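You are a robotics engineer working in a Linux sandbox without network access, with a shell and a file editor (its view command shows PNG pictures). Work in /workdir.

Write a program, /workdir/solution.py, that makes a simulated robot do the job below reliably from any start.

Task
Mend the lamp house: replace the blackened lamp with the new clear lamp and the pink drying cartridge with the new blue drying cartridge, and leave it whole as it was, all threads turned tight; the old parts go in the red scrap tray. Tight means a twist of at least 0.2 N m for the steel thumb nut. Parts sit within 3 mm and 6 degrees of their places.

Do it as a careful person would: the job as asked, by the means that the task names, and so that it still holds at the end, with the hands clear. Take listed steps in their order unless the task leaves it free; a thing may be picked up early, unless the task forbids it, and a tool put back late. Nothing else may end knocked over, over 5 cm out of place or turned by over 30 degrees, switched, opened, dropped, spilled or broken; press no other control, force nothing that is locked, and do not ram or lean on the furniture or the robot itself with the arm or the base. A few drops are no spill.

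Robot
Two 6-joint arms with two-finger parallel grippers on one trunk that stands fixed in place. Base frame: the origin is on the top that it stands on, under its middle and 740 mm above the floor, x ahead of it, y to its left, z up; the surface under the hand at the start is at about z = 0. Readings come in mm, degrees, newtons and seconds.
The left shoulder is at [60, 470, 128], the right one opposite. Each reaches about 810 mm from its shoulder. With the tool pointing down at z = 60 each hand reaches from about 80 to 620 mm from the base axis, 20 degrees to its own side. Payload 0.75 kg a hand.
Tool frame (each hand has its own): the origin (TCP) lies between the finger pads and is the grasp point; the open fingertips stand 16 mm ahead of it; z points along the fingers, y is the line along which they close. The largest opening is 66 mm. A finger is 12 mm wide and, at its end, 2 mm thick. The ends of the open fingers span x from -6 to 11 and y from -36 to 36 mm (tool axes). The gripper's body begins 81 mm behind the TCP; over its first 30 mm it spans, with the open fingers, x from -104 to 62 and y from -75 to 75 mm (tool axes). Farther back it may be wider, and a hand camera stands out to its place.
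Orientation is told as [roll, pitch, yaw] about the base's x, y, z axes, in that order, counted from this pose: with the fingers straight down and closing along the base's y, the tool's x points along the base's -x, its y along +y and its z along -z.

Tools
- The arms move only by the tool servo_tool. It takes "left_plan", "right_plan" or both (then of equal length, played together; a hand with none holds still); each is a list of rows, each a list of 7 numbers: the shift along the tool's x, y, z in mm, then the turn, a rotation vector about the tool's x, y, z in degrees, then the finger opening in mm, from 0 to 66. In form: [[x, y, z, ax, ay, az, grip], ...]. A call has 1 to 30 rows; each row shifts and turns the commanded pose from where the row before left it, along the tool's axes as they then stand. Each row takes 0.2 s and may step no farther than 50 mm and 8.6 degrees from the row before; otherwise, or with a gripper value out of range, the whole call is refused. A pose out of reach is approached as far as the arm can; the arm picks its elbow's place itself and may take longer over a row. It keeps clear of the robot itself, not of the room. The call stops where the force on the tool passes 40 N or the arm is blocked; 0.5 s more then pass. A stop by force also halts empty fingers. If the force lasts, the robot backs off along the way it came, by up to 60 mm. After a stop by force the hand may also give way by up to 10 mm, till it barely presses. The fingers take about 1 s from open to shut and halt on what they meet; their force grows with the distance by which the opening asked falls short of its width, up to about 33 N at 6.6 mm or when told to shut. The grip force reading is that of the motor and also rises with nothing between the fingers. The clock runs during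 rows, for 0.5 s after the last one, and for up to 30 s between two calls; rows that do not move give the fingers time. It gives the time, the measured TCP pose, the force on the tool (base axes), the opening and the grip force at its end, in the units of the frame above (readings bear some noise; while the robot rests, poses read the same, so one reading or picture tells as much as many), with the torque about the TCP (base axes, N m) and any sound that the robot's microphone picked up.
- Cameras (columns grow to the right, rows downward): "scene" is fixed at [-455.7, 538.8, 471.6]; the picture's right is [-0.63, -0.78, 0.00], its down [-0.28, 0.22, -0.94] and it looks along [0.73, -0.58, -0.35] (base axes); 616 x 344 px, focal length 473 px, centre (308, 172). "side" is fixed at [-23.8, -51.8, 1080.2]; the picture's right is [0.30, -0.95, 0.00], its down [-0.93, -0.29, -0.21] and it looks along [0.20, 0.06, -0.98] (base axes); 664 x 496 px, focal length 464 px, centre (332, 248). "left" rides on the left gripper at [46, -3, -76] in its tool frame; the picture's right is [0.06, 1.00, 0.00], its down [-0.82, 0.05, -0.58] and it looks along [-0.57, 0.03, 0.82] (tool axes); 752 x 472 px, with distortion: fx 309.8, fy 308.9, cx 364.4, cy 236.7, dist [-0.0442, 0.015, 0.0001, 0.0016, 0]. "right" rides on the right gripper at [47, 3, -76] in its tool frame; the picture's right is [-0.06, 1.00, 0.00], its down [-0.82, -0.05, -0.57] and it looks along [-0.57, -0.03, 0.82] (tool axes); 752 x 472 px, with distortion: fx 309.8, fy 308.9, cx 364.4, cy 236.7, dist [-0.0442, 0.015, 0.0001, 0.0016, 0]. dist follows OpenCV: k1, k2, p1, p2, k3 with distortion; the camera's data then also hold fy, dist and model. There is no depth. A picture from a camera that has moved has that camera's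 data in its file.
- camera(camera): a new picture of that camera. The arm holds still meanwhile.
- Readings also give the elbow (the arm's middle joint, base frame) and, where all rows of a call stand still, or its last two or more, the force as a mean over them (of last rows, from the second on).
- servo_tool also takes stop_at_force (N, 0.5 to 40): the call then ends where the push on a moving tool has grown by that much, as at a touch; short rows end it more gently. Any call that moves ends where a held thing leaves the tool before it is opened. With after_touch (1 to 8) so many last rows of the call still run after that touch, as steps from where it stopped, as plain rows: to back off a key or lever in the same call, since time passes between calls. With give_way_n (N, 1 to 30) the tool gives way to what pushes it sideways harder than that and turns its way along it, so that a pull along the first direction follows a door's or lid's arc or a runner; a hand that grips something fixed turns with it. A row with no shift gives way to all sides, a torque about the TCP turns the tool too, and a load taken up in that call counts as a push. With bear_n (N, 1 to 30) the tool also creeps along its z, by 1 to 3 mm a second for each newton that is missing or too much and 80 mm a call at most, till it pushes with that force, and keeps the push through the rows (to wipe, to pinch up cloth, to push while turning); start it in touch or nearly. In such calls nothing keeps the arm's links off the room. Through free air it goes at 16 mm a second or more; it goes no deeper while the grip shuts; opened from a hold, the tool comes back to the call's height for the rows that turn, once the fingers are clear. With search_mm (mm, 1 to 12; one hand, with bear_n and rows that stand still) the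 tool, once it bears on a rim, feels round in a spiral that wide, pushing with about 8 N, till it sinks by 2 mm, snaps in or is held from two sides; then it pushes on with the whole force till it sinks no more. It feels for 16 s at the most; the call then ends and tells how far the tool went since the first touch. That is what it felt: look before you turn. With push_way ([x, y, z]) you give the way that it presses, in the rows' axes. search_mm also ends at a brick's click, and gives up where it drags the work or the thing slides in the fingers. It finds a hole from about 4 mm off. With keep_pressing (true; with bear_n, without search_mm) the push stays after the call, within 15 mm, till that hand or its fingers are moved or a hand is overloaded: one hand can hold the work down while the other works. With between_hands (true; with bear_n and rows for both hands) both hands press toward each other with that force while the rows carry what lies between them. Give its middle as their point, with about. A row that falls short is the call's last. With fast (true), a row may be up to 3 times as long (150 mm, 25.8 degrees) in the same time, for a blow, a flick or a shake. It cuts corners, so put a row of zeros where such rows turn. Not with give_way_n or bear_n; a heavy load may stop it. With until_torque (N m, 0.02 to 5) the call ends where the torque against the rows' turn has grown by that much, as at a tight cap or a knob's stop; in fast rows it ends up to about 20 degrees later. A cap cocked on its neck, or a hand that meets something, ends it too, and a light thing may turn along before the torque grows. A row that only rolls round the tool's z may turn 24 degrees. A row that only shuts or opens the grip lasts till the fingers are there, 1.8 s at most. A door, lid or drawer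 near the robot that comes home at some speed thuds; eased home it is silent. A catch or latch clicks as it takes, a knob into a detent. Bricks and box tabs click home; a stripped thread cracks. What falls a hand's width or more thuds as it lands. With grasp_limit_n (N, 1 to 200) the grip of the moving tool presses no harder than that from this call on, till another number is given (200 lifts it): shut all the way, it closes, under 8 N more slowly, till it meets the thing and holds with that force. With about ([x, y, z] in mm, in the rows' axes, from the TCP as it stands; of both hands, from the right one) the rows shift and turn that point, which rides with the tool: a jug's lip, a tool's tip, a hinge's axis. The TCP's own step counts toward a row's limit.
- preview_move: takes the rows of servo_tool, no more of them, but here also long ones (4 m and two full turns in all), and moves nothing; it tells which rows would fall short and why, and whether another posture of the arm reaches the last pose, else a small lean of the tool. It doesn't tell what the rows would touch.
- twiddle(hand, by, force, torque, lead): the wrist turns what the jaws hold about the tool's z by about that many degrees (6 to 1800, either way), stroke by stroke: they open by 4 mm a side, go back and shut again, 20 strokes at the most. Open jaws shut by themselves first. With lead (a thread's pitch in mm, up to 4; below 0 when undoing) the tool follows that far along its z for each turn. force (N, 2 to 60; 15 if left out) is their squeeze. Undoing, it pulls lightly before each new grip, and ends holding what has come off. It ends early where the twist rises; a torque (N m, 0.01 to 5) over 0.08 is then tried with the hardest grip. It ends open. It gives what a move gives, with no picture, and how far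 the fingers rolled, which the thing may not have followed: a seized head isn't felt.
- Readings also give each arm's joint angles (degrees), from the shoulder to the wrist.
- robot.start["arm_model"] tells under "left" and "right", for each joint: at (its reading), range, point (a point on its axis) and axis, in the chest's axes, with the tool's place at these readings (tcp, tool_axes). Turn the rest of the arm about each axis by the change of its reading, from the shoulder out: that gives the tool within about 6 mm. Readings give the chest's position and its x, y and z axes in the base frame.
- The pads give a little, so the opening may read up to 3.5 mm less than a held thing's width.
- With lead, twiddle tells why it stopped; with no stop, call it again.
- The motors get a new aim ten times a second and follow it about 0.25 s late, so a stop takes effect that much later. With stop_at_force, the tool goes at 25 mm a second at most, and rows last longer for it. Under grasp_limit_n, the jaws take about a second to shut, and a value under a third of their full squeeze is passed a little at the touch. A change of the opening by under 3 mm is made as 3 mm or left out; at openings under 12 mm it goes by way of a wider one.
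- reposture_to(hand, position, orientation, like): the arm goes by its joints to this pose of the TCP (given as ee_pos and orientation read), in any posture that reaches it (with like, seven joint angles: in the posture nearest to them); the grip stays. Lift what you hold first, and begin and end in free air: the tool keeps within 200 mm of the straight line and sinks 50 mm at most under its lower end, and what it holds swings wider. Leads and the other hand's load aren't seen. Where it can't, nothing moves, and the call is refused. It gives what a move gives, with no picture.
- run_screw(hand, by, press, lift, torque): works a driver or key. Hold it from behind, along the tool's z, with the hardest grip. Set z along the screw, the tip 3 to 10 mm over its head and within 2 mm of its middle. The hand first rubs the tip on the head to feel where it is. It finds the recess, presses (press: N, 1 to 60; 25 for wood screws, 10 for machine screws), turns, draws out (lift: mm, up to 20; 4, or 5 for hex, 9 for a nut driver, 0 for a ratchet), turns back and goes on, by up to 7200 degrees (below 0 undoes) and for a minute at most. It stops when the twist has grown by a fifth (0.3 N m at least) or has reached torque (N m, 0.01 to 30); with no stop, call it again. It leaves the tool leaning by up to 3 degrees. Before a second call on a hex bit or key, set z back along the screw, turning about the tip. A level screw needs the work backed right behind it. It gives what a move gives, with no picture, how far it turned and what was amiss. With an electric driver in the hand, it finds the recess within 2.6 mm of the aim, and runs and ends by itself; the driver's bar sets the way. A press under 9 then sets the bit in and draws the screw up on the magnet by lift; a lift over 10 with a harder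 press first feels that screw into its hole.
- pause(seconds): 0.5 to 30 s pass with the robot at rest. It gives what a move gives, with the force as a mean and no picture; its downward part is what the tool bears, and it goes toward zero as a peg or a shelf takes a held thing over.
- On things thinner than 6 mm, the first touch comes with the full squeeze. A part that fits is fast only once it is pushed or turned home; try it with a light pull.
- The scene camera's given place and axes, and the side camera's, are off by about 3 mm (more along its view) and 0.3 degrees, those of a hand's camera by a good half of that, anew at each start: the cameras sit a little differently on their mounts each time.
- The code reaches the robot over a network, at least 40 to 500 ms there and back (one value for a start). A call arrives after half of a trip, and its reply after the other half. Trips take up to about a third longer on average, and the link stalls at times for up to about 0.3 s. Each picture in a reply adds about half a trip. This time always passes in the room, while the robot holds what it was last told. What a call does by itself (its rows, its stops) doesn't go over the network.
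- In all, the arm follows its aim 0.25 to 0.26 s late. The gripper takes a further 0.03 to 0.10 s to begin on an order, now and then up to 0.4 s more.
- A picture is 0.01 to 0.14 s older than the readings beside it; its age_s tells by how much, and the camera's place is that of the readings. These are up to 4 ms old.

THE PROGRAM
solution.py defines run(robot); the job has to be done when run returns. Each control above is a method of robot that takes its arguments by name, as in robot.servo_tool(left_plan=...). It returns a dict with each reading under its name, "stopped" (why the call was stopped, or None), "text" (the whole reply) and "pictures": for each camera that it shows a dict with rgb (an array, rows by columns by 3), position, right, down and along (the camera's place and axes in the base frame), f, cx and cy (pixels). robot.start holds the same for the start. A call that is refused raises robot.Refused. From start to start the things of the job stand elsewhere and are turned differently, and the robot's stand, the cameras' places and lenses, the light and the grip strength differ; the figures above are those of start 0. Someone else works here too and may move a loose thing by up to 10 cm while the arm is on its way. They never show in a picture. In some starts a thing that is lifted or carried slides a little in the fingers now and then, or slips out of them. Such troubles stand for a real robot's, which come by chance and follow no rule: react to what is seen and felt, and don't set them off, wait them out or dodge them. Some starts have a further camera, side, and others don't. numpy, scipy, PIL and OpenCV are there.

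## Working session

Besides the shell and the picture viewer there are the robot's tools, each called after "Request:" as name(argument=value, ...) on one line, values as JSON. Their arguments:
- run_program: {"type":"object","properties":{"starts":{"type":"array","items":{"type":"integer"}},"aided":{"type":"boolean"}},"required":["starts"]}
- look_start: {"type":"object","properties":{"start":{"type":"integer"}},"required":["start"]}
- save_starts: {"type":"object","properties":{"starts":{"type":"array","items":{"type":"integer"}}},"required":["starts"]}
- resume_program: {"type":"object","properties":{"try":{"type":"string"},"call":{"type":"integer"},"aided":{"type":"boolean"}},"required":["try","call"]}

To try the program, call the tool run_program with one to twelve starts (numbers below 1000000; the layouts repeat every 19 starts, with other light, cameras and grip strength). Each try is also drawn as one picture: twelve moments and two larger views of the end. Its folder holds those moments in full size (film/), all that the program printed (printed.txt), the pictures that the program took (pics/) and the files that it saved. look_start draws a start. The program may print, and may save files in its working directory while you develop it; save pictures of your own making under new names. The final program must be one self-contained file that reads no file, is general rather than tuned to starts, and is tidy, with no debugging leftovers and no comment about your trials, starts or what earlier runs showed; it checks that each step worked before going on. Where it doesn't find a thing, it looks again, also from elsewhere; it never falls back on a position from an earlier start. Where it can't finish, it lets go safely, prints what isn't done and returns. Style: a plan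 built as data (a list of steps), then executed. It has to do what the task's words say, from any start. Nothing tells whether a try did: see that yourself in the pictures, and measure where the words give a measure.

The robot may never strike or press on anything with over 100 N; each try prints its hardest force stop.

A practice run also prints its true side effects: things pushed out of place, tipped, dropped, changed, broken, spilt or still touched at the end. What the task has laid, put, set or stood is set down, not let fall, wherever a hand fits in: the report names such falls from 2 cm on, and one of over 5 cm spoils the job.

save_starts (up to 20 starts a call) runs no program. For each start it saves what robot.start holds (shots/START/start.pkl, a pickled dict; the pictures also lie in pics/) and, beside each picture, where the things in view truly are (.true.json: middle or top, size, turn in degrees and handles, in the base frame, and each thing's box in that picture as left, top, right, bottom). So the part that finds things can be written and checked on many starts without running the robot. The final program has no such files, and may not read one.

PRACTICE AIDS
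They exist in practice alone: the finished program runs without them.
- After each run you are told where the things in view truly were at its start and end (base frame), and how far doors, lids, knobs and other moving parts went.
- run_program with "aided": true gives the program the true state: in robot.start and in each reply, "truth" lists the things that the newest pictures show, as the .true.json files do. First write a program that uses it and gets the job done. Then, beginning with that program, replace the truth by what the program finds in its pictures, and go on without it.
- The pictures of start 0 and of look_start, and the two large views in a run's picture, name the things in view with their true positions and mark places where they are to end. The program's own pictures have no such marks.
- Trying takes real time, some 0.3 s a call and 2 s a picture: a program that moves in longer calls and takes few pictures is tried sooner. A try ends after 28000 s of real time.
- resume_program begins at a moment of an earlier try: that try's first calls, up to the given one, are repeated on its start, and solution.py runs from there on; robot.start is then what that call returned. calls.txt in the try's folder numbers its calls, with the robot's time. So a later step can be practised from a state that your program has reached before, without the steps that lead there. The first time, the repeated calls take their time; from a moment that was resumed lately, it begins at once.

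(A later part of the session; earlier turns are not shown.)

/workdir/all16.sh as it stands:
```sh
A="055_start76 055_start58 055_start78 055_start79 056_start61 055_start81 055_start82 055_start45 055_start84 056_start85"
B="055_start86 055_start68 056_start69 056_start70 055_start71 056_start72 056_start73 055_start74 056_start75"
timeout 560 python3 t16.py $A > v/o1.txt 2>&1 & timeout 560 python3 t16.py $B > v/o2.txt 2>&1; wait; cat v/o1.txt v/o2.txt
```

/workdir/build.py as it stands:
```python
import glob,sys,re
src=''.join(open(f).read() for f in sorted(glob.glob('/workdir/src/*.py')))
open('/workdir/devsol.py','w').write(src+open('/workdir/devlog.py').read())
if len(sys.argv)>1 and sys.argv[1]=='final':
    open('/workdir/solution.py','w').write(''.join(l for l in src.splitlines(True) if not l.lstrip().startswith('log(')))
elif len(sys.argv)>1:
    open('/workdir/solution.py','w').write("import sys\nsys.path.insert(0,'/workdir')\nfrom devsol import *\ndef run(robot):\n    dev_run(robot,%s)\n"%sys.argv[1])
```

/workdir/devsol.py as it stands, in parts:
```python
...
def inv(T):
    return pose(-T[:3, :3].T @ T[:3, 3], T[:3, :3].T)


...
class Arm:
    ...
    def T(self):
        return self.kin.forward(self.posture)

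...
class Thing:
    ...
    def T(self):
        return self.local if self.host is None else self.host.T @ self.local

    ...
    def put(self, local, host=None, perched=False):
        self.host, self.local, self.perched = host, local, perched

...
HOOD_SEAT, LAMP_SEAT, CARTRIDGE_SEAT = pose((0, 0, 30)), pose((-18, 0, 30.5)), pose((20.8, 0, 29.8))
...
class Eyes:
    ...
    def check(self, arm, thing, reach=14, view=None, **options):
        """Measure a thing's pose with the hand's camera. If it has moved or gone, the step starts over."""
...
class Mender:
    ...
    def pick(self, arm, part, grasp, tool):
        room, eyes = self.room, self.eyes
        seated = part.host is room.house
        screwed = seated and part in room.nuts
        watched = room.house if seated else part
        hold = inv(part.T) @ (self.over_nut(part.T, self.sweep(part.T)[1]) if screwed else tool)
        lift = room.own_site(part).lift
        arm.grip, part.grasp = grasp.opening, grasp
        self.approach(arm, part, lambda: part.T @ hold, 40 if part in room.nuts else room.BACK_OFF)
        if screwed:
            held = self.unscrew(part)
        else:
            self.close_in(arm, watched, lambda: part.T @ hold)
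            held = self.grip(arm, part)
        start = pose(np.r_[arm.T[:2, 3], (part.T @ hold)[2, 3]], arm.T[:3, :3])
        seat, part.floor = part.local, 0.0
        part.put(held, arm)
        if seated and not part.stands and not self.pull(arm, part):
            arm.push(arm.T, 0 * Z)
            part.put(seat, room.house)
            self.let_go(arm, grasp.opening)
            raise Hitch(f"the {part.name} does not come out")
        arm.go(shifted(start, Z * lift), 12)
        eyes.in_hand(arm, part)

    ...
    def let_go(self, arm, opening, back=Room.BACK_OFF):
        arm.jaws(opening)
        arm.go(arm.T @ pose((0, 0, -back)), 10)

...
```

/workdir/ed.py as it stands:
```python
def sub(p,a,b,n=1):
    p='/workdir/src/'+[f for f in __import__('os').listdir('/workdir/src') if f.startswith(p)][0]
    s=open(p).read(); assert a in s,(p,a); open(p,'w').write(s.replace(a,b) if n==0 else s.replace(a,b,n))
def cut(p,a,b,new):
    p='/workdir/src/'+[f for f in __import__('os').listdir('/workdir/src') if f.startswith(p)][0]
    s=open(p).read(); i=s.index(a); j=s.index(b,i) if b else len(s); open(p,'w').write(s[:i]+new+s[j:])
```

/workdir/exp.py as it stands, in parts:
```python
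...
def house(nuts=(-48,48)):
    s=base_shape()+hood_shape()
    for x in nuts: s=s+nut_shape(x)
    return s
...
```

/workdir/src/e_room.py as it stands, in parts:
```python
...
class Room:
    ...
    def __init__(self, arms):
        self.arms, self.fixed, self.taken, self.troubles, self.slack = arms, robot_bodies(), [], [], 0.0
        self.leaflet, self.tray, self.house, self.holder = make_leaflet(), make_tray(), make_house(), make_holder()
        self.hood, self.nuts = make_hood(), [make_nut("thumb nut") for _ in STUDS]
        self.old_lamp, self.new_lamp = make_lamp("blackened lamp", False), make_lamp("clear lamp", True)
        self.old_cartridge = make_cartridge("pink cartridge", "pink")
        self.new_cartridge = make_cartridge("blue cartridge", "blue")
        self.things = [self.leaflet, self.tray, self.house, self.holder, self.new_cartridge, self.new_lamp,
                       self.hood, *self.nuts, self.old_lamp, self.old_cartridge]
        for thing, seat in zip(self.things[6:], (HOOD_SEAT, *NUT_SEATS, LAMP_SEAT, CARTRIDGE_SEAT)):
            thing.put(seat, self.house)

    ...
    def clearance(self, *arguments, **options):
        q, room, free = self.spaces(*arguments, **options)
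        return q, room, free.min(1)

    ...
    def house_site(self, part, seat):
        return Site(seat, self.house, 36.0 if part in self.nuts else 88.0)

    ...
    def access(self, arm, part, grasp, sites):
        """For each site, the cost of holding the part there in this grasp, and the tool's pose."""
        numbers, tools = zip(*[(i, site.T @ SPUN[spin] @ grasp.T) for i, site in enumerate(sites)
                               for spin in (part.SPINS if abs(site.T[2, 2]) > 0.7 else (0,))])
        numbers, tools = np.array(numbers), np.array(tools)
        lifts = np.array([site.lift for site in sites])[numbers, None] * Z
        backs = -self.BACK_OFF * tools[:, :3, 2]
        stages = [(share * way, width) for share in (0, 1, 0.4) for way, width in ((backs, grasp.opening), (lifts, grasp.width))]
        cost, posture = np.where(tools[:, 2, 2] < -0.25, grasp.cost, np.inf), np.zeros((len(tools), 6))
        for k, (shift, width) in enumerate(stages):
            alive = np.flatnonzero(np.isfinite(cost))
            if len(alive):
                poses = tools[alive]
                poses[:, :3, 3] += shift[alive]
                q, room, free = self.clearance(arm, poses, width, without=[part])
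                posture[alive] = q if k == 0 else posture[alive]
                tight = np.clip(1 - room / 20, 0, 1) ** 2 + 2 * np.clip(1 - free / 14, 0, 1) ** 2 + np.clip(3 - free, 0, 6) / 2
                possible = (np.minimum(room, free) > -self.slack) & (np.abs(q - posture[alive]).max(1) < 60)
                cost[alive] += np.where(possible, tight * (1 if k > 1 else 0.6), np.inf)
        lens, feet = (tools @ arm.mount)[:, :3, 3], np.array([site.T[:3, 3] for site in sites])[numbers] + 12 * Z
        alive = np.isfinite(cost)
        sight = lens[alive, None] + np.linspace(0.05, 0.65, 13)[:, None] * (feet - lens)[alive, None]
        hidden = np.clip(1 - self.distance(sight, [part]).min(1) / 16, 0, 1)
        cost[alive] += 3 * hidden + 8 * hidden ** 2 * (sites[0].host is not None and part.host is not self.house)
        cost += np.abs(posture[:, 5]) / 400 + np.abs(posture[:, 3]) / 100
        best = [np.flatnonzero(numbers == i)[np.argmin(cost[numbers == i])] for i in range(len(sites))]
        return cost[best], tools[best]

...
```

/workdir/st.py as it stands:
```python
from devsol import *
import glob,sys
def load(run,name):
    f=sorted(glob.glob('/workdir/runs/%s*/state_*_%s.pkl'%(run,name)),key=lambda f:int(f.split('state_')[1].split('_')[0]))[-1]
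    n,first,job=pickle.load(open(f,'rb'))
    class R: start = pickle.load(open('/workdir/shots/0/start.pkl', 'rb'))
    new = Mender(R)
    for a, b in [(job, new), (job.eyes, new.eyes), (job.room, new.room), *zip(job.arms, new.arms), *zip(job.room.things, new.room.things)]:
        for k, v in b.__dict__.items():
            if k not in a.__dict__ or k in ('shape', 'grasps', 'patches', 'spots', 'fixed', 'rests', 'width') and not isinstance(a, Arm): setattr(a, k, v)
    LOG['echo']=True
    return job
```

```bash
cd /workdir && for r in 055_start58 056_start77 056_start61 055_start81 055_start82 055_start86 055_start74; do echo $r $(grep -h " plan " runs/$r/log.txt | grep -v "thumb\|hood" | sed 's/\[[^]]*\]//g; s/ plan //; s/ cartridge//; s/ lamp//; s/->/ /' | tr '\n' ';'); done; cat > t15.py <<'EOF'
from st import *
for r in sys.argv[1:]:
  job=load(r,'step12'); room=job.room; part=room.new_cartridge
  site=room.house_site(part,CARTRIDGE_SEAT); print(r)
  for arm in job.arms:
   for g in part.grasps:
    if g.cost>=3: continue
    c,tool=room.access(arm,part,g,[site])
    if np.isfinite(c[0]):
        out=[room.clearance(arm,[tool[0]],w,without=[part]) for w in (g.opening,g.width)]
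        print(' ',arm.side,round(np.degrees(np.arccos(-g.T[2,2]))),'u' if g.T[2,0]>.1 else ' ','%.1f'%c[0],'dir',(inv(room.house.T)@tool[0])[:3,2].round(2),'room %.0f free %.1f %.1f'%(out[0][1][0],out[0][2][0],out[1][2][0]))
EOF
python3 t15.py 055_start58 055_start81 055_start74
```

```text
055_start58 blackened left g46 c0.7 T 7.26;clear left g38 c0.9 H 4.36;pink right g55 c0.3 T 7.68;blue right g115 c3.0 18.94;blue left g38 c0.9 H 6.16;
056_start77 blackened left g46 c0.7 T 7.24;clear left g46 c0.7 H 4.76;pink right g55 c0.3 T 7.57;blue right g115 c3.0 19.15;blue left g38 c0.9 H 6.43;
056_start61 blackened right g46 c0.7 T 5.40;clear right g90 c0.6 13.66;clear right g46 c0.7 H 4.65;pink right g66 c0.6 T 9.18;blue right g55 c1.0 H 9.26;
055_start81 blackened right g46 c0.7 T 5.30;clear right g90 c0.6 11.35;clear left g46 c0.7 H 4.07;pink right g66 c0.6 T 8.32;blue right g66 c0.6 H 10.68;
055_start82 blackened left g46 c0.7 T 6.25;clear left g90 c0.6 14.52;clear left g38 c0.9 H 4.88;pink left g46 c0.7 T 7.66;blue right g66 c0.6 H 11.68;
055_start86 blackened right g46 c0.0 T 6.41;clear right g90 c1.3 16.16;clear right g46 c0.0 H 5.08;pink left g55 c1.0 T 9.61;blue left g90 c4.0 21.61;blue left g38 c0.9 H 7.80;
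055_start74 blackened left g46 c0.0 T 10.49;clear right g46 c0.0 H 13.81;pink right g46 c0.0 T 10.74;blue right g38 c0.9 H 8.37;
055_start58
  left 38 u 4.4 dir [-0.6  0.  -0.8] room 22 free 8.5 5.9
  left 38   13.4 dir [-0.6  0.  -0.8] room 22 free 8.3 6.4
  left 46   13.7 dir [-0.7  0.  -0.7] room 15 free 8.2 6.0
  left 55 u 5.3 dir [ 0.  -0.8 -0.6] room 28 free 0.0 3.4
  left 66   5.0 dir [ 0.  -0.9 -0.4] room 16 free 0.3 4.4
055_start81
  left 38   12.9 dir [-0.6  0.  -0.8] room 26 free 8.3 6.4
  left 46   13.1 dir [-0.7  0.  -0.7] room 22 free 8.2 6.0
  right 38   12.8 dir [-0.6  0.  -0.8] room 26 free 8.3 6.4
  right 46   12.3 dir [-0.7  0.  -0.7] room 21 free 8.2 6.0
  right 55 u 5.2 dir [ 0.  -0.8 -0.6] room 26 free 0.0 3.4
  right 66 u 6.3 dir [ 0.  -0.9 -0.4] room 23 free 0.5 1.6
  right 66   4.8 dir [ 0.  -0.9 -0.4] room 23 free 0.3 4.4
055_start74
  right 38   14.3 dir [-0.6 -0.  -0.8] room 3 free 8.3 6.4
```

```bash
cd /workdir && python3 - <<'EOF'
from ed import *
sub('e','tight * (1 if k > 1 else 0.6)','tight * (1 if k < 2 else 0.7)')
sub('g','''        part.put(seat, room.house)
        self.let_go(arm, part.grasp.opening)
        eyes.check(arm, room.house)
''','''        part.put(seat, room.house)
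        self.let_go(arm, part.grasp.opening - 2)
        eyes.check(arm, room.house)
''')
EOF
python3 build.py; bash all16.sh | cut -c1-150; F=1 bash all16.sh | cut -c1-170
```

```text
L0 r46u<4,4 s19>T | r90*L l38u<8,6 s23> | r46u<8,6 s6>T | r90L l38u<9,6 s13> | 23s
L1 l46u<4,4 s19>T | l38u<14,11 s18> | l46<8,6 s1>L r55T | r115*L l66<0,4 s19> | 19s
L2 l46u<15,11 s11>T | r90L l38u<14,11 s18> | r46u<8,6 s6>T | l90uL l38u<9,6 s14> | 18s
L3 r46u<4,4 s19>T | r90L r38u<8,6 s23> | r55<8,6 s2>T | r90uL r38u<9,6 s13> | 15s
L4 r46u<4,4 s19>T | r46u<4,4 s19> | r66<0,4 s20>T | r55u<0,3 s26> | 7s
L5 r46u<4,4 s19>T | r90L l38u<14,11 s18> | r66<0,4 s19>T | r66<0,4 s19> | 13s
L6 l46u<4,4 s19>T | l90L l38u<8,6 s23> | l46u<8,6 s5>T | r66u<1,1 s29> | 12s
L7 r46u<13,11 s13>T | l55uL r46u<13,11 s13> | r66<0,4 s18>L l55T | r90L r66<0,4 s18> | 31s
L8 r46u<4,4 s19>T | l90L l38u<14,11 s18> | r55<8,6 s1>T | l38u<9,6 s14> | 13s
L9 l55u<15,11 s3>T | r90L l38u<14,11 s19> | r46<8,6 s-1>T | r90L l38u<9,6 s14> | 18s
L10 r46<4,4 s-7>T | r90uL l38u<7,6 s23> | l55u<0,3 s26>T | l66u<1,1 s30> | 11s
L11 r55u<7,3 s7>L l90T | l90L r46u<7,3 s13> | r55u<0,3 s26>L l90T | l90L r55u<0,3 s26> | 19s
L12 l55u<15,11 s2>T | r90L l46u<15,11 s11> | r55u<0,3 s28>T | r90L l38u<9,6 s13> | 19s
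L13 r46u<4,4 s20>T | r90L r38u<8,6 s24> | r55<8,6 s2>T | r90*L r38u<9,6 s14> | 11s
L14 l55u<15,11 s3>T | l46u<4,4 s19> | l38u<9,6 s14>L r55T | l90L l38u<9,6 s14> | 17s
L15 r46u<4,4 s19>T | r90L r38u<8,6 s23> | r46u<8,6 s5>T | r46u<8,6 s5> | 13s
L16 r46u<4,4 s19>T | r90L r46u<4,4 s19> | r46u<8,6 s6>T | r90L r38u<9,6 s14> | 13s
L17 l55<7,3 s3>T | l90L l38u<13,11 s18> | r55<-1,2 s21!>T | r55<-1,2 s21!> | 22s
L18 l55u<15,11 s3>T | r90L l38u<14,11 s18> | r55<8,6 s2>T | l90L l38u<9,6 s14> | 17s
L0 r46u<7,3 s13>T | r90*L l38u<14,11 s17> | l38u<9,6 s13>L r55T | r90L l38u<9,6 s13> | 21s
L1 r55<7,3 s5>T | l38u<14,11 s18> | l55u<0,3 s27>T | r115*L l38u<9,6 s14> | 12s
L2 r46u<15,11 s11>T | r46u<15,11 s11> | l55u<8,6 s-1>T | l90uL l38u<9,6 s14> | 15s
L3 r46u<15,11 s11>T | r90L r38u<14,11 s18> | l55<1,-1 s7!!>T | r90uL l38u<3,-1 s13!!> | 50s
L4 r46<14,11 s-3>T | l55u<2,2 s14> | l55u<8,6 s-1>T | l90L l38u<9,6 s13> | 9s
L5 r46<14,11 s-3>T | r90L l46u<4,4 s19> | l55u<8,6 s-1>T | r90uL l38u<9,6 s14> | 17s
L6 l46u<15,11 s11>T | l90L l38u<14,11 s18> | r55u<0,3 s27>T | r66u<0,0 s30> | 11s
L7 l46u<7,3 s13>T | l55uL r46u<4,4 s20> | r55u<0,3 s25>T | r90L r38u<9,6 s15> | 22s
L8 r55<15,11 s-2>T | l90L l38u<14,11 s18> | l55u<8,6 s-1>T | l38u<9,6 s14> | 15s
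L9 r55<7,3 s4>T | l90L r38u<14,11 s19> | l55u<8,6 s-2>T | l66<0,4 s19> | 12s
L10 r46<4,4 s-4>T | r90uL l38u<8,4 s17> | l55u<0,3 s27>T | l66u<0,0 s29> | 12s
L11 l66<7,3 s4>T | l90L r38u<8,6 s24> | r55u<0,3 s27>L l90T | l90L r55u<0,3 s27> | 18s
L12 l55u<2,2 s14>T | l90L r38u<14,11 s18> | l38u<9,6 s13>L r55T | r90L l38u<9,6 s13> | 21s
L13 r46u<15,11 s12>T | r90L r38u<14,11 s19> | l46u<4,-1 s7!>T | r90*L l46u<4,-1 s7!> | 24s
L14 l55u<15,11 s3>T | l46u<15,11 s11> | l38u<9,6 s14>L r55T | l90L l38u<9,6 s14> | 17s
L15 r46u<15,11 s10>T | r90L r38u<14,11 s17> | l55<-1,2 s21!>T | r90L l55<-1,2 s21!> | 32s
L16 r55<7,3 s3>T | r55u<7,3 s7> | l55<-1,2 s23!>T | l90L l55<-1,2 s23!> | 21s
L17 r46u<7,3 s12>T | r46u<7,3 s12> | l38u<6,6 s14>L r66T | r90L l38u<6,6 s14> | 15s
L18 r55<7,3 s5>T | r46u<7,3 s11> | l55u<8,6 s-1>T | l90L l38u<9,6 s14> | 11s
```

```bash
cd /workdir && SEED=1 bash all16.sh | cut -c1-190
```

```text
L0 r46u<4,4 s19>T | r46u<4,4 s19> | r46u<8,6 s6>T | r90L l38u<9,6 s13> | 11s
L1 l46u<4,4 s19>T | l90L l38u<14,11 s18> | l66<0,4 s19>L r55T | r66L l66<0,4 s19> | 22s
L2 r46u<4,4 s19>T | r46u<4,4 s19> | r46u<8,6 s6>T | r90L l38u<9,6 s14> | 13s
L3 l55u<7,3 s8>T | r90L l38u<14,11 s18> | r38u<9,6 s13>L r55T | r38u<9,6 s13> | 12s
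L4 l46u<7,3 s11>T | r90uL l38u<14,11 s18> | r55u<0,3 s27>T | r55u<0,3 s27> | 10s
L5 l46u<4,4 s19>T | l46u<4,4 s19> | r66<0,4 s19>T | r90L r66<0,4 s19> | 9s
L6 l46u<4,4 s19>T | l90uL l38u<8,6 s23> | l55<8,6 s1>T | r90L r66<0,4 s19> | 11s
L7 l46u<4,4 s19>T | l90uL r38u<14,11 s19> | l46u<8,6 s6>T | r38u<9,6 s15> | 15s
L8 r46u<4,4 s19>T | r46u<4,4 s19> | r55<8,6 s1>T | r38u<9,6 s13> | 7s
L9 l55u<15,11 s3>T | l55u<7,3 s7> | l38u<9,6 s14>L r55T | r90L l38u<9,6 s14> | 12s
L10 l55<9,9 s-1>T | r90L l38u<13,11 s18> | r66<0,4 s19>T | l90L l66<0,4 s19> | 20s
L11 r38u<8,4 s19>L l90T | l90L r38u<8,4 s19> | r55u<0,3 s26>L l90T | l90uL r55u<0,3 s26> | 21s
L12 l55u<15,11 s2>T | r90L l38u<14,11 s18> | r46u<8,6 s6>T | r115*L l38u<9,6 s13> | 20s
L13 l55<13,11 s-1>T | l115*L l38u<14,11 s18> | r55<-1,2 s21!>T | r90L r55<-1,2 s21!> | 23s
L14 l55u<15,11 s3>T | l38u<14,11 s18> | l38u<9,6 s14>L r55T | l90L l38u<9,6 s14> | 17s
L15 l55u<7,3 s6>T | r38u<8,6 s23> | r66<0,4 s19>T | r66<0,4 s19> | 4s
L16 r46u<4,4 s19>T | r46u<4,4 s19> | r46u<8,6 s6>T | r90*L r38u<9,6 s14> | 11s
L17 l55u<7,3 s7>T | l90uL l38u<14,11 s18> | r38u<9,6 s14>L r55T | r38u<9,6 s14> | 13s
L18 l55u<15,11 s3>T | r90L l38u<14,11 s18> | r66<8,6 s2>T | r90L l38u<9,6 s14> | 20s
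```

```bash
cd /workdir && SEED=2 bash all16.sh | cut -c1-190
```

```text
L0 r46u<4,4 s19>T | r38u<8,6 s24> | r46<8,6 s-2>T | l66<0,4 s19> | 10s
L1 l55u<15,11 s3>T | r90L l38u<14,11 s18> | r55u<0,3 s26>T | r90*L r55u<0,3 s26> | 21s
L2 r46u<4,4 s19>T | r90uL l38u<8,6 s24> | r46u<8,6 s6>T | l66<0,4 s19> | 11s
L3 r46u<4,4 s19>T | l90L r38u<8,6 s23> | r55<8,6 s2>T | r90L r38u<9,6 s13> | 14s
L4 r46u<4,4 s19>T | r66L r38u<8,6 s23> | r46u<8,6 s5>T | r38u<9,6 s13> | 12s
L5 l55u<15,11 s3>T | l90L l46u<15,11 s11> | r38u<9,6 s13>L r55T | r90L r38u<9,6 s13> | 19s
L6 r55u<7,3 s8>T | l55L r38u<14,11 s18> | l66<0,4 s19>T | l66<0,4 s19> | 12s
L7 r46u<7,3 s13>T | l90uL r38u<8,4 s19> | r66<0,4 s18>L l55T | r66u<1,1 s28> | 27s
L8 l55u<15,11 s3>T | l46u<15,11 s11> | r55<8,6 s1>T | r55L l38u<9,6 s14> | 14s
L9 l46u<15,11 s12>T | r90L l46u<15,11 s12> | r38u<9,6 s14>L r55T | r38u<9,6 s14> | 15s
L10 l46u<9,9 s11>T | r90L l38u<14,11 s18> | r66<0,4 s19>T | l66u<1,1 s30> | 9s
L11 l55<4,4 s-7>T | l55u<2,2 s14> | l55<8,6 s2>T | l46u<8,6 s6> | 4s
L12 r46u<4,4 s19>T | l90L r38u<8,6 s24> | r55<8,6 s3>T | r90L r38u<9,6 s14> | 14s
L13 l55u<7,3 s7>T | r90L l66<7,3 s4> | r55<-1,2 s21!>T | r66uL r55<-1,2 s21!> | 23s
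L14 r46u<4,4 s19>T | r46u<4,4 s19> | r55<8,6 s2>T | r38u<9,6 s14> | 6s
L15 r46u<4,4 s19>T | r46u<4,4 s19> | r55<8,6 s0>T | r90L r38u<9,6 s12> | 9s
L16 r46u<4,4 s19>T | r66u<4,4 s7> | r55<8,6 s1>T | r46u<8,6 s6> | 13s
L17 r46u<4,4 s20>T | r46u<4,4 s20> | r55<8,6 s1>T | r46u<8,6 s6> | 7s
L18 r46u<4,4 s19>T | r38u<8,6 s24> | r55<8,6 s2>T | r90L l38u<9,6 s14> | 12s
```

```bash
cd /workdir; python3 build.py "blind=True"
```

```text
(no output)
```

Request:
run_program(starts=[99,100,101,102,103,105,106,107,112,115,123,108], aided=true)

```text
start 99: the program ran to its end; ended at 1621 s after 689 calls; force stops 0; side effects: none; picture: runs/060_start99/film.png
truly, at the start (base frame, mm): lamp house base middle [169.0, 72.0, 52.0], turned -130.0 degrees; lamp hood middle [173.0, 68.0, 75.0], turned -130.0 degrees; blue drying cartridge middle [177.0, -67.0, 10.0], turned 172.0 degrees; clear lamp middle [243.0, -100.0, 14.0], turned 44.0 degrees; steel thumb nut middle [204.0, 105.0, 104.0], turned -130.0 degrees; steel thumb nut middle [141.0, 32.0, 104.0], turned -130.0 degrees; lamp scrap top [30.0, -240.0, 4.0], turned -90.0 degrees; leaflet middle [423.0, 37.0, 133.0], turned -97.0 degrees; spares holder middle [180.0, -240.0, 10.0], turned -90.0 degrees; red scrap tray middle [30.0, -240.0, 15.0], turned -90.0 degrees
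truly, at the end (base frame, mm): lamp house base middle [163.0, 75.0, 52.0], turned -135.0 degrees; lamp hood middle [167.0, 71.0, 75.0], turned -135.0 degrees; blue drying cartridge middle [152.0, 56.0, 54.0], turned -62.0 degrees; clear lamp middle [179.0, 84.0, 59.0], turned -122.0 degrees; steel thumb nut middle [133.0, 38.0, 104.0], turned -8.0 degrees; steel thumb nut middle [201.0, 106.0, 104.0], turned 7.0 degrees; blackened lamp middle [48.0, -205.0, 18.0], turned 158.0 degrees; pink drying cartridge middle [31.0, -276.0, 14.0], turned 180.0 degrees; lamp scrap top [30.0, -240.0, 4.0], turned -90.0 degrees; spares holder middle [180.0, -240.0, 10.0], turned -90.0 degrees; red scrap tray middle [30.0, -240.0, 15.0], turned -90.0 degrees
DONE
calls 689 wall 1705 cpu 98

start 100: the program ran to its end; ended at 1265 s after 669 calls; force stops 0; side effects: none; picture: runs/060_start100/film.png
truly, at the start (base frame, mm): lamp house base middle [167.0, 101.0, 52.0], turned -129.0 degrees; lamp hood middle [170.0, 98.0, 75.0], turned -129.0 degrees; blue drying cartridge middle [127.0, -155.0, 10.0], turned 87.0 degrees; clear lamp middle [276.0, -67.0, 14.0], turned 124.0 degrees; steel thumb nut middle [201.0, 135.0, 104.0], turned -129.0 degrees; steel thumb nut middle [141.0, 60.0, 104.0], turned -129.0 degrees; lamp scrap top [30.0, -240.0, 4.0], turned -90.0 degrees; leaflet middle [431.0, -30.0, 133.0], turned -87.0 degrees; spares holder middle [180.0, -240.0, 10.0], turned -90.0 degrees; red scrap tray middle [30.0, -240.0, 15.0], turned -90.0 degrees
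truly, at the end (base frame, mm): lamp house base middle [158.0, 108.0, 52.0], turned -134.0 degrees; lamp hood middle [162.0, 105.0, 75.0], turned -134.0 degrees; blue drying cartridge middle [148.0, 89.0, 54.0], turned -43.0 degrees; clear lamp middle [174.0, 117.0, 59.0], turned 36.0 degrees; steel thumb nut middle [129.0, 70.0, 104.0], turned -15.0 degrees; steel thumb nut middle [195.0, 139.0, 104.0], turned -24.0 degrees; blackened lamp middle [25.0, -201.0, 18.0], turned 101.0 degrees; pink drying cartridge middle [32.0, -276.0, 14.0], turned 180.0 degrees; lamp scrap top [30.0, -240.0, 4.0], turned -90.0 degrees; spares holder middle [180.0, -240.0, 10.0], turned -90.0 degrees
DONE
calls 669 wall 1479 cpu 105

start 101: the program ran to its end; ended at 1428 s after 667 calls; force stops 0; side effects: none; picture: runs/060_start101/film.png
truly, at the start (base frame, mm): lamp house base middle [139.0, 7.0, 52.0], turned 74.0 degrees; lamp hood middle [134.0, 8.0, 75.0], turned 74.0 degrees; blue drying cartridge middle [74.0, -135.0, 10.0], turned -136.0 degrees; clear lamp middle [-105.0, 161.0, 14.0], turned 116.0 degrees; steel thumb nut middle [121.0, -38.0, 104.0], turned 74.0 degrees; steel thumb nut middle [148.0, 54.0, 104.0], turned 74.0 degrees; lamp scrap top [170.0, 240.0, 4.0], turned 90.0 degrees; red scrap tray middle [170.0, 240.0, 15.0], turned 90.0 degrees; spares holder middle [20.0, 240.0, 10.0], turned 90.0 degrees
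truly, at the end (base frame, mm): lamp house base middle [139.0, 5.0, 52.0], turned 74.0 degrees; lamp hood middle [134.0, 7.0, 75.0], turned 74.0 degrees; blue drying cartridge middle [140.0, 27.0, 54.0], turned -15.0 degrees; clear lamp middle [129.0, -10.0, 59.0], turned 85.0 degrees; steel thumb nut middle [121.0, -40.0, 104.0], turned -143.0 degrees; steel thumb nut middle [147.0, 53.0, 104.0], turned -149.0 degrees; blackened lamp middle [185.0, 264.0, 18.0], turned 159.0 degrees; pink drying cartridge middle [173.0, 193.0, 14.0], turned 180.0 degrees; lamp scrap top [168.0, 228.0, 4.0], turned 90.0 degrees; red scrap tray middle [168.0, 228.0, 15.0], turned 90.0 degrees
DONE
calls 667 wall 1545 cpu 97

start 102: the program ran to its end; ended at 1391 s after 768 calls; force stops 0; side effects: none; picture: runs/060_start102/film.png
truly, at the start (base frame, mm): lamp house base middle [28.0, -171.0, 52.0], turned 73.0 degrees; lamp hood middle [24.0, -170.0, 75.0], turned 73.0 degrees; blue drying cartridge middle [117.0, 8.0, 10.0], turned -109.0 degrees; clear lamp middle [-109.0, 11.0, 14.0], turned -116.0 degrees; steel thumb nut middle [10.0, -216.0, 104.0], turned 73.0 degrees; steel thumb nut middle [38.0, -124.0, 104.0], turned 73.0 degrees; lamp scrap top [70.0, 240.0, 4.0], turned 90.0 degrees
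truly, at the end (base frame, mm): lamp house base middle [28.0, -172.0, 52.0], turned 70.0 degrees; lamp hood middle [24.0, -169.0, 75.0], turned 70.0 degrees; blue drying cartridge middle [31.0, -150.0, 54.0], turned 1.0 degrees; clear lamp middle [18.0, -186.0, 59.0], turned -121.0 degrees; steel thumb nut middle [7.0, -215.0, 104.0], turned -158.0 degrees; steel thumb nut middle [40.0, -125.0, 104.0], turned 137.0 degrees; blackened lamp middle [56.0, 192.0, 18.0], turned 3.0 degrees; pink drying cartridge middle [65.0, 264.0, 14.0], turned -179.0 degrees; lamp scrap top [70.0, 230.0, 4.0], turned 90.0 degrees; red scrap tray middle [70.0, 230.0, 15.0], turned 90.0 degrees
DONE
calls 768 wall 1587 cpu 119

start 103: the program ran to its end; ended at 1363 s after 662 calls; force stops 0; side effects: none; picture: runs/060_start103/film.png
truly, at the start (base frame, mm): lamp house base middle [45.0, 164.0, 52.0], turned -49.0 degrees; lamp hood middle [48.0, 167.0, 75.0], turned -49.0 degrees; blue drying cartridge middle [129.0, 3.0, 10.0], turned -142.0 degrees; clear lamp middle [290.0, 19.0, 14.0], turned 14.0 degrees; steel thumb nut middle [17.0, 203.0, 104.0], turned -49.0 degrees; steel thumb nut middle [80.0, 131.0, 104.0], turned -49.0 degrees; lamp scrap top [30.0, -240.0, 4.0], turned -90.0 degrees; spares holder middle [180.0, -240.0, 10.0], turned -90.0 degrees; leaflet middle [434.0, 50.0, 133.0], turned -90.0 degrees; leaflet middle [389.0, -890.0, 133.0], turned -90.0 degrees
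truly, at the end (base frame, mm): lamp house base middle [49.0, 167.0, 52.0], turned -46.0 degrees; lamp hood middle [53.0, 170.0, 75.0], turned -46.0 degrees; blue drying cartridge middle [68.0, 155.0, 54.0], turned -51.0 degrees; clear lamp middle [41.0, 183.0, 59.0], turned 123.0 degrees; steel thumb nut middle [20.0, 205.0, 104.0], turned 123.0 degrees; steel thumb nut middle [86.0, 136.0, 104.0], turned -38.0 degrees; blackened lamp middle [53.0, -208.0, 18.0], turned -39.0 degrees; pink drying cartridge middle [12.0, -276.0, 14.0], turned -30.0 degrees; lamp scrap top [30.0, -240.0, 4.0], turned -90.0 degrees; spares holder middle [180.0, -240.0, 10.0], turned -90.0 degrees; red scrap tray middle [30.0, -240.0, 15.0], turned -90.0 degrees
DONE
calls 662 wall 1519 cpu 102

start 105: the program ran to its end; ended at 1480 s after 673 calls; force stops 0; side effects: none; picture: runs/060_start105/film.png
truly, at the start (base frame, mm): lamp house base middle [59.0, 188.0, 52.0], turned -100.0 degrees; lamp hood middle [64.0, 187.0, 75.0], turned -100.0 degrees; blue drying cartridge middle [158.0, 32.0, 10.0], turned -149.0 degrees; clear lamp middle [342.0, -182.0, 14.0], turned 7.0 degrees; steel thumb nut middle [72.0, 234.0, 104.0], turned -100.0 degrees; steel thumb nut middle [55.0, 140.0, 104.0], turned -100.0 degrees; lamp scrap top [30.0, -240.0, 4.0], turned -90.0 degrees; leaflet middle [367.0, 124.0, 133.0], turned -106.0 degrees; spares holder middle [180.0, -240.0, 10.0], turned -90.0 degrees; leaflet middle [389.0, -890.0, 133.0], turned -90.0 degrees
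truly, at the end (base frame, mm): lamp house base middle [58.0, 189.0, 52.0], turned -101.0 degrees; lamp hood middle [62.0, 187.0, 75.0], turned -101.0 degrees; blue drying cartridge middle [59.0, 167.0, 54.0], turned 170.0 degrees; clear lamp middle [66.0, 204.0, 59.0], turned -90.0 degrees; steel thumb nut middle [54.0, 141.0, 104.0], turned 24.0 degrees; steel thumb nut middle [72.0, 235.0, 104.0], turned 20.0 degrees; blackened lamp middle [31.0, -269.0, 18.0], turned 8.0 degrees; pink drying cartridge middle [14.0, -199.0, 14.0], turned 151.0 degrees; lamp scrap top [30.0, -235.0, 4.0], turned -90.0 degrees; spares holder middle [180.0, -240.0, 10.0], turned -90.0 degrees; leaflet middle [367.0, 124.0, 133.0], turned -106.0 degrees; red scrap tray middle [30.0, -235.0, 15.0], turned -90.0 degrees
take off the hood: the left arm was stopped: stopped in row 6 (left hand): the held thing left the tool; the commanded pose is now the measured one
put on the hood: the hood has moved
DONE
calls 673 wall 1662 cpu 125

start 106: the program ran to its end; ended at 1591 s after 878 calls; force stops 0; side effects: none; picture: runs/060_start106/film.png
truly, at the start (base frame, mm): lamp house base middle [459.0, -74.0, 52.0], turned 55.0 degrees; lamp hood middle [455.0, -71.0, 75.0], turned 55.0 degrees; blue drying cartridge middle [222.0, 245.0, 10.0], turned -103.0 degrees; clear lamp middle [424.0, 88.0, 14.0], turned 28.0 degrees; steel thumb nut middle [427.0, -110.0, 104.0], turned 55.0 degrees; steel thumb nut middle [483.0, -32.0, 104.0], turned 55.0 degrees; lamp scrap top [470.0, 240.0, 4.0], turned 90.0 degrees; spares holder middle [320.0, 240.0, 10.0], turned 90.0 degrees; leaflet middle [186.0, -118.0, 133.0], turned 86.0 degrees; red scrap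 tray middle [470.0, 240.0, 15.0], turned 90.0 degrees
truly, at the end (base frame, mm): lamp house base middle [459.0, -73.0, 52.0], turned 55.0 degrees; lamp hood middle [455.0, -70.0, 75.0], turned 55.0 degrees; blue drying cartridge middle [467.0, -53.0, 54.0], turned -22.0 degrees; clear lamp middle [446.0, -85.0, 59.0], turned -122.0 degrees; steel thumb nut middle [428.0, -110.0, 104.0], turned 151.0 degrees; steel thumb nut middle [483.0, -31.0, 104.0], turned 148.0 degrees; blackened lamp middle [467.0, 201.0, 18.0], turned 64.0 degrees; pink drying cartridge middle [450.0, 277.0, 14.0], turned -119.0 degrees; lamp scrap top [468.0, 243.0, 4.0], turned 91.0 degrees; spares holder middle [320.0, 240.0, 10.0], turned 90.0 degrees; leaflet middle [186.0, -118.0, 133.0], turned 86.0 degrees; red scrap tray middle [468.0, 243.0, 15.0], turned 91.0 degrees
put on and tighten a thumb nut: the thumb nut is not where it was
DONE
calls 878 wall 1755 cpu 121

start 107: the program ran to its end; ended at 1399 s after 737 calls; force stops 1, the hardest at 40 N; side effects: none; picture: runs/060_start107/film.png
truly, at the start (base frame, mm): lamp house base middle [166.0, 124.0, 52.0], turned -105.0 degrees; lamp hood middle [171.0, 123.0, 75.0], turned -105.0 degrees; blue drying cartridge middle [151.0, -98.0, 10.0], turned 12.0 degrees; clear lamp middle [235.0, -35.0, 14.0], turned 66.0 degrees; steel thumb nut middle [184.0, 169.0, 104.0], turned -105.0 degrees; steel thumb nut middle [158.0, 76.0, 104.0], turned -105.0 degrees; lamp scrap top [80.0, -240.0, 4.0], turned -90.0 degrees; leaflet middle [437.0, 98.0, 133.0], turned -88.0 degrees; spares holder middle [230.0, -240.0, 10.0], turned -90.0 degrees; red scrap tray middle [80.0, -240.0, 15.0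], turned -90.0 degrees
truly, at the end (base frame, mm): lamp house base middle [161.0, 127.0, 52.0], turned -108.0 degrees; lamp hood middle [166.0, 125.0, 75.0], turned -108.0 degrees; blue drying cartridge middle [159.0, 105.0, 54.0], turned -79.0 degrees; clear lamp middle [171.0, 141.0, 59.0], turned -120.0 degrees; steel thumb nut middle [151.0, 79.0, 104.0], turned 24.0 degrees; steel thumb nut middle [181.0, 171.0, 104.0], turned 35.0 degrees; blackened lamp middle [95.0, -190.0, 18.0], turned -176.0 degrees; pink drying cartridge middle [83.0, -264.0, 14.0], turned -179.0 degrees; lamp scrap top [84.0, -229.0, 4.0], turned -89.0 degrees; spares holder middle [230.0, -240.0, 10.0], turned -90.0 degrees; red scrap tray middle [84.0, -229.0, 15.0], turned -89.0 degrees
fit the blue cartridge: the right arm was stopped: stopped in row 3 (right hand): the force on the tool passed its limit at 40 N (the readings are from after the stop); the commanded pose is now the measured one
DONE
calls 737 wall 1540 cpu 113

start 112: the program ran to its end; ended at 1347 s after 721 calls; force stops 0; side effects: none; picture: runs/060_start112/film.png
truly, at the start (base frame, mm): lamp house base middle [142.0, 55.0, 52.0], turned -100.0 degrees; lamp hood middle [147.0, 54.0, 75.0], turned -100.0 degrees; blue drying cartridge middle [275.0, -144.0, 10.0], turned 106.0 degrees; clear lamp middle [262.0, -52.0, 14.0], turned 1.0 degrees; steel thumb nut middle [155.0, 101.0, 104.0], turned -100.0 degrees; steel thumb nut middle [138.0, 7.0, 104.0], turned -100.0 degrees; lamp scrap top [30.0, -240.0, 4.0], turned -90.0 degrees; leaflet middle [413.0, 112.0, 133.0], turned -88.0 degrees; spares holder middle [180.0, -240.0, 10.0], turned -90.0 degrees; red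 scrap tray middle [30.0, -240.0, 15.0], turned -90.0 degrees
truly, at the end (base frame, mm): lamp house base middle [138.0, 58.0, 52.0], turned -103.0 degrees; lamp hood middle [143.0, 56.0, 75.0], turned -103.0 degrees; blue drying cartridge middle [138.0, 36.0, 54.0], turned -13.0 degrees; clear lamp middle [147.0, 74.0, 59.0], turned 65.0 degrees; steel thumb nut middle [133.0, 10.0, 104.0], turned 19.0 degrees; steel thumb nut middle [154.0, 104.0, 104.0], turned 25.0 degrees; blackened lamp middle [4.0, -207.0, 18.0], turned -46.0 degrees; pink drying cartridge middle [36.0, -265.0, 14.0], turned 179.0 degrees; lamp scrap top [33.0, -229.0, 4.0], turned -91.0 degrees; spares holder middle [180.0, -240.0, 10.0], turned -90.0 degrees; leaflet middle [413.0, 112.0, 133.0], turned -88.0 degrees
DONE
calls 721 wall 1513 cpu 110

start 115: the program ran to its end; ended at 2133 s after 656 calls; force stops 0; side effects: lamp nut1 on the floor; picture: runs/060_start115/film.png
truly, at the start (base frame, mm): lamp house base middle [185.0, 109.0, 52.0], turned -24.0 degrees; lamp hood middle [188.0, 114.0, 75.0], turned -24.0 degrees; blue drying cartridge middle [63.0, -77.0, 10.0], turned -68.0 degrees; clear lamp middle [159.0, -95.0, 14.0], turned 153.0 degrees; steel thumb nut middle [144.0, 133.0, 104.0], turned -24.0 degrees; steel thumb nut middle [231.0, 95.0, 104.0], turned -24.0 degrees; lamp scrap top [80.0, -240.0, 4.0], turned -90.0 degrees; leaflet middle [437.0, -71.0, 133.0], turned -88.0 degrees; spares holder middle [230.0, -240.0, 10.0], turned -90.0 degrees; red scrap tray middle [80.0, -240.0, 15.0], turned -90.0 degrees
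truly, at the end (base frame, mm): lamp house base middle [188.0, 112.0, 52.0], turned -23.0 degrees; lamp hood middle [189.0, 117.0, 75.0], turned -23.0 degrees; blue drying cartridge middle [63.0, -77.0, 10.0], turned -68.0 degrees; clear lamp middle [159.0, -95.0, 14.0], turned 153.0 degrees; steel thumb nut middle [178.0, 270.0, 9.0], turned -55.0 degrees; steel thumb nut middle [-118.0, 121.0, -731.0], turned -105.0 degrees; lamp scrap top [80.0, -240.0, 4.0], turned -90.0 degrees; leaflet middle [467.0, -80.0, 133.0], turned -82.0 degrees; spares holder middle [230.0, -240.0, 10.0], turned -90.0 degrees; red scrap tray middle [80.0, -240.0, 15.0], turned -90.0 degrees
take off a thumb nut: the thumb nut is not where it was
take off a thumb nut: the thumb nut is not to be seen
take off a thumb nut: the thumb nut is not to be seen
take off a thumb nut: the thumb nut is not to be seen
take off a thumb nut: the thumb nut is not to be seen
take off a thumb nut: the thumb nut is not to be seen
take off a thumb nut: the thumb nut is not where it was
take off a thumb nut: the thumb nut is not to be seen
FAILED 6 take off a thumb nut
calls 656 wall 2333 cpu 801

start 123: the program ran to its end; ended at 1562 s after 747 calls; force stops 0; side effects: none; picture: runs/060_start123/film.png
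truly, at the start (base frame, mm): lamp house base middle [212.0, 113.0, 52.0], turned -113.0 degrees; lamp hood middle [217.0, 111.0, 75.0], turned -113.0 degrees; blue drying cartridge middle [270.0, -38.0, 10.0], turned -99.0 degrees; clear lamp middle [149.0, -28.0, 14.0], turned 108.0 degrees; steel thumb nut middle [235.0, 155.0, 104.0], turned -113.0 degrees; steel thumb nut middle [198.0, 67.0, 104.0], turned -113.0 degrees; lamp scrap top [80.0, -240.0, 4.0], turned -90.0 degrees; leaflet middle [435.0, 13.0, 133.0], turned -92.0 degrees; spares holder middle [230.0, -240.0, 10.0], turned -90.0 degrees; red scrap tray middle [80.0, -240.0, 15.0], turned -90.0 degrees
truly, at the end (base frame, mm): lamp house base middle [205.0, 117.0, 52.0], turned -117.0 degrees; lamp hood middle [209.0, 114.0, 75.0], turned -117.0 degrees; blue drying cartridge middle [200.0, 96.0, 54.0], turned -79.0 degrees; clear lamp middle [217.0, 130.0, 59.0], turned 74.0 degrees; steel thumb nut middle [188.0, 72.0, 104.0], turned 180.0 degrees; steel thumb nut middle [232.0, 158.0, 104.0], turned 22.0 degrees; blackened lamp middle [76.0, -198.0, 18.0], turned -9.0 degrees; pink drying cartridge middle [99.0, -290.0, 14.0], turned -120.0 degrees; lamp scrap top [80.0, -233.0, 4.0], turned -90.0 degrees; spares holder middle [230.0, -240.0, 10.0], turned -90.0 degrees; red scrap tray middle [80.0, -233.0, 15.0], turned -90.0 degrees
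put on and tighten a thumb nut: the thumb nut has moved
DONE
calls 747 wall 1678 cpu 109

start 108: the program ran to its end; ended at 1750 s after 821 calls; force stops 0; side effects: none; picture: runs/060_start108/film.png
truly, at the start (base frame, mm): lamp house base middle [161.0, 2.0, 52.0], turned -73.0 degrees; lamp hood middle [165.0, 4.0, 75.0], turned -73.0 degrees; blue drying cartridge middle [224.0, -126.0, 10.0], turned 175.0 degrees; clear lamp middle [174.0, -196.0, 14.0], turned 149.0 degrees; steel thumb nut middle [151.0, 50.0, 104.0], turned -73.0 degrees; steel thumb nut middle [180.0, -42.0, 104.0], turned -73.0 degrees; lamp scrap top [80.0, -240.0, 4.0], turned -90.0 degrees; leaflet middle [406.0, 65.0, 133.0], turned -80.0 degrees; spares holder middle [230.0, -240.0, 10.0], turned -90.0 degrees; red scrap tray middle [80.0, -240.0, 15.0], turned -90.0 degrees
truly, at the end (base frame, mm): lamp house base middle [160.0, 4.0, 52.0], turned -73.0 degrees; lamp hood middle [158.0, 235.0, 45.0], turned -61.0 degrees; blue drying cartridge middle [224.0, -126.0, 10.0], turned 175.0 degrees; clear lamp middle [160.0, 22.0, 59.0], turned -84.0 degrees; steel thumb nut middle [-41.0, 103.0, 9.0], turned 156.0 degrees; steel thumb nut middle [34.0, 117.0, 9.0], turned -128.0 degrees; blackened lamp middle [57.0, -209.0, 18.0], turned -141.0 degrees; pink drying cartridge middle [101.0, -275.0, 14.0], turned 30.0 degrees; lamp scrap top [80.0, -240.0, 4.0], turned -90.0 degrees; spares holder middle [230.0, -240.0, 10.0], turned -90.0 degrees; red scrap tray middle [80.0, -240.0, 15.0], turned -90.0 degrees
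fit the blue cartridge: the right arm was stopped: stopped in row 29 (right hand): the arm was blocked; the commanded pose is now the measured one
fit the blue cartridge: the blue cartridge is not where it was
fit the blue cartridge: the blue cartridge is not to be seen
fit the blue cartridge: the blue cartridge is not to be seen
fit the blue cartridge: the blue cartridge is not to be seen
fit the blue cartridge: the blue cartridge is not to be seen
fit the blue cartridge: the blue cartridge is not to be seen
fit the blue cartridge: the blue cartridge is not to be seen
FAILED 12 fit the blue cartridge
calls 821 wall 1640 cpu 191
```

```bash
cd /workdir; grep WORLD runs/060_start115/log.txt; sed -n '/STEP 5/,$p' runs/060_start115/log.txt | grep -v "stroke\| miss \|refit lamp house" | cut -c1-170 | head -48
```

```text
[36|046] WORLD leafl [-60. 448.   4.] tray [  81. -241.   90.] lamp  [189. 115. -24.] holde [ 233. -240.  -90.] blue  [ 61. -77. 112.] clear [158. -95.  77.]
[69|086] WORLD leafl [-60. 448.   4.] tray [  82. -240.   90.] lamp  [189. 115. -24.] holde [ 232. -240.  -90.] blue  [ 61. -77. 112.] clear [158. -95.  77.]
[69|086] STEP 5 take off a thumb nut cpu 52 wall 347
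[70|087] plan thumb nut left g0 c0.0->[180. 270.   0.] 3.87
[73|087] short 7.30 [ 0.5 -1.   2.4]
[75|093] approach 5.70 6.94
[89|107] grip thumb nut 24.80
[97|116] grip thumb nut 24.60
[106|127] grip thumb nut 24.60
[113|135] grip thumb nut 24.60
[119|142] grip thumb nut 24.40
[129|153] grip thumb nut 24.40
[139|164] grip thumb nut 24.80
[142|168] in hand thumb nut fit 0.93/98 [ 0.6  0.1 -1. ] [-0.  -0.6  0. ] @[146.4 133.2 140.8] T:err[2.4 1.  0.3] tilt 0.8/1
[145|172] in hand thumb nut fit 1.00/104 [ 0.2  0.  -0.3] [ 0.1 -0.2 -0. ] @[179.4 268.7  45.5] T:err[ 2.4 -0.2  0. ] tilt 0.6/1
[147|172] work 1.50 16.53 p[180.5 268.4  41.7] w24.8 F[-0.7 -1.   2.9] M[0.07, 0.02, -0.03] 
[148|172] work 1.50 8.90 p[181.1 268.1  34.1] w24.8 F[-1.1 -1.4  2.2] M[0.08, -0.01, 0.04] 
[149|172] work 1.50 1.99 p[181.3 268.7  27.2] w24.8 F[ 0.8 -1.2  1.6] M[0.04, 0.1, 0.0] 
[150|172] work 1.50 -0.23 p[181.5 268.4  24.9] w24.8 F[0.6 0.4 2.3] M[0.08, 0.05, -0.02] 
[150|172] set down thumb nut -0.23 p[181.5 268.4  24.9] w24.8 F[0.6 0.4 2.3] M[0.08, 0.05, -0.02] 
[154|181] refit thumb nut fit 0.79/121 [ 0.1 -0.4  0. ] [-0. -0. -0.] @[180.1 270.2   0. ] T:err[ 2.1  0.2 -0.5] tilt 0.1/0
[154|181] STEP 6 take off a thumb nut cpu 58 wall 515
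[155|182] plan thumb nut left g0 c0.0->[-120.  120.    0.] 3.98
[158|185] approach 5.71 6.94
[165|191] grip thumb nut 24.80
[172|199] grip thumb nut 24.80
[185|213] grip thumb nut 24.80
[194|223] grip thumb nut 24.40
[201|230] grip thumb nut 24.30
[203|230] tug 2.02 p[235.8 102.4 124.3] w24.3 F[  7.1 -12.6  -7.9] M[-0.06, -0.19, -0.02] 
[206|230] short 9.40 [ 4.1 -7.4  0.9]
[212|242] grip thumb nut 24.30
[216|242] short 8.14 [ 3.  -7.4  0.4]
[223|254] grip thumb nut 24.30
[226|258] in hand thumb nut fit 0.86/86 [ 0.2 -0.  -0.8] [-0.  -1.5 -0. ] @[234.1  96.7 140.9] T:err[2.3 0.5 0.3] tilt 1.2/1
[230|263] in hand thumb nut fit 0.62/61 [0.1 0.  0.8] [ 0.  -2.5  0. ] @[-121.4  121.1   44.9] T:err[0.8 0.5 1.4] tilt 2.6/1
[232|263] work 1.50 11.99 p[-122.8  114.9   33.9] w24.3 F[-0.9 -0.1  2.3] M[0.03, -0.04, 0.0] 
[233|263] work 1.50 4.77 p[-122.3  114.7   26.7] w24.3 F[-1.2 -1.3  1.8] M[0.04, -0.08, -0.04] 
[234|263] work 1.50 -2.74 p[-122.   115.3   19.2] w24.3 F[ 0.  -0.9  1.4] M[0.07, -0.07, 0.0] 
[234|263] set down thumb nut -2.74 p[-122.   115.3   19.2] w24.3 F[ 0.  -0.9  1.4] M[0.07, -0.07, 0.0] 
[236|263] ! heard: thud, thud 
[238|271] refit thumb nut fit 0.09/13 [-3.7  2.1 -0.1] [-0. -0. -0.] @[-116.1  121.4   -0.1] T:err[-294.1 -148.6   -0.6] tilt 0.0/0
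[238|271] refit thumb nut fit 0.13/16 [ 4.  28.3 -0.1] [0. 0. 0.] @[-97.2 101.7  -0.1] T:err[-275.2 -168.3   -0.6] tilt 0.0/0
[238|271] search thumb nut 0 [-212.2   32.8    2.3] 0.37
[238|271] search thumb nut 1 [-94.9 111.2 142. ] 0.43
[238|271] refit thumb nut fit 0.15/25 [ 0.3 -3.6 -5.2] [-3.9  0.1 -0. ] @[-86.3 100.   13. ] T:err[-270.6 -164.4    4. ] tilt 89.9/0
[238|271] search thumb nut 2 [-212.2   32.8    2.3] 0.37
[238|271] search thumb nut 0 [-212.2   32.8    2.3] 0.37
[238|271] search thumb nut 1 [-139.1   -9.2  123.2] 0.37
[238|271] search thumb nut 2 [-212.2   32.8    2.3] 0.37
```

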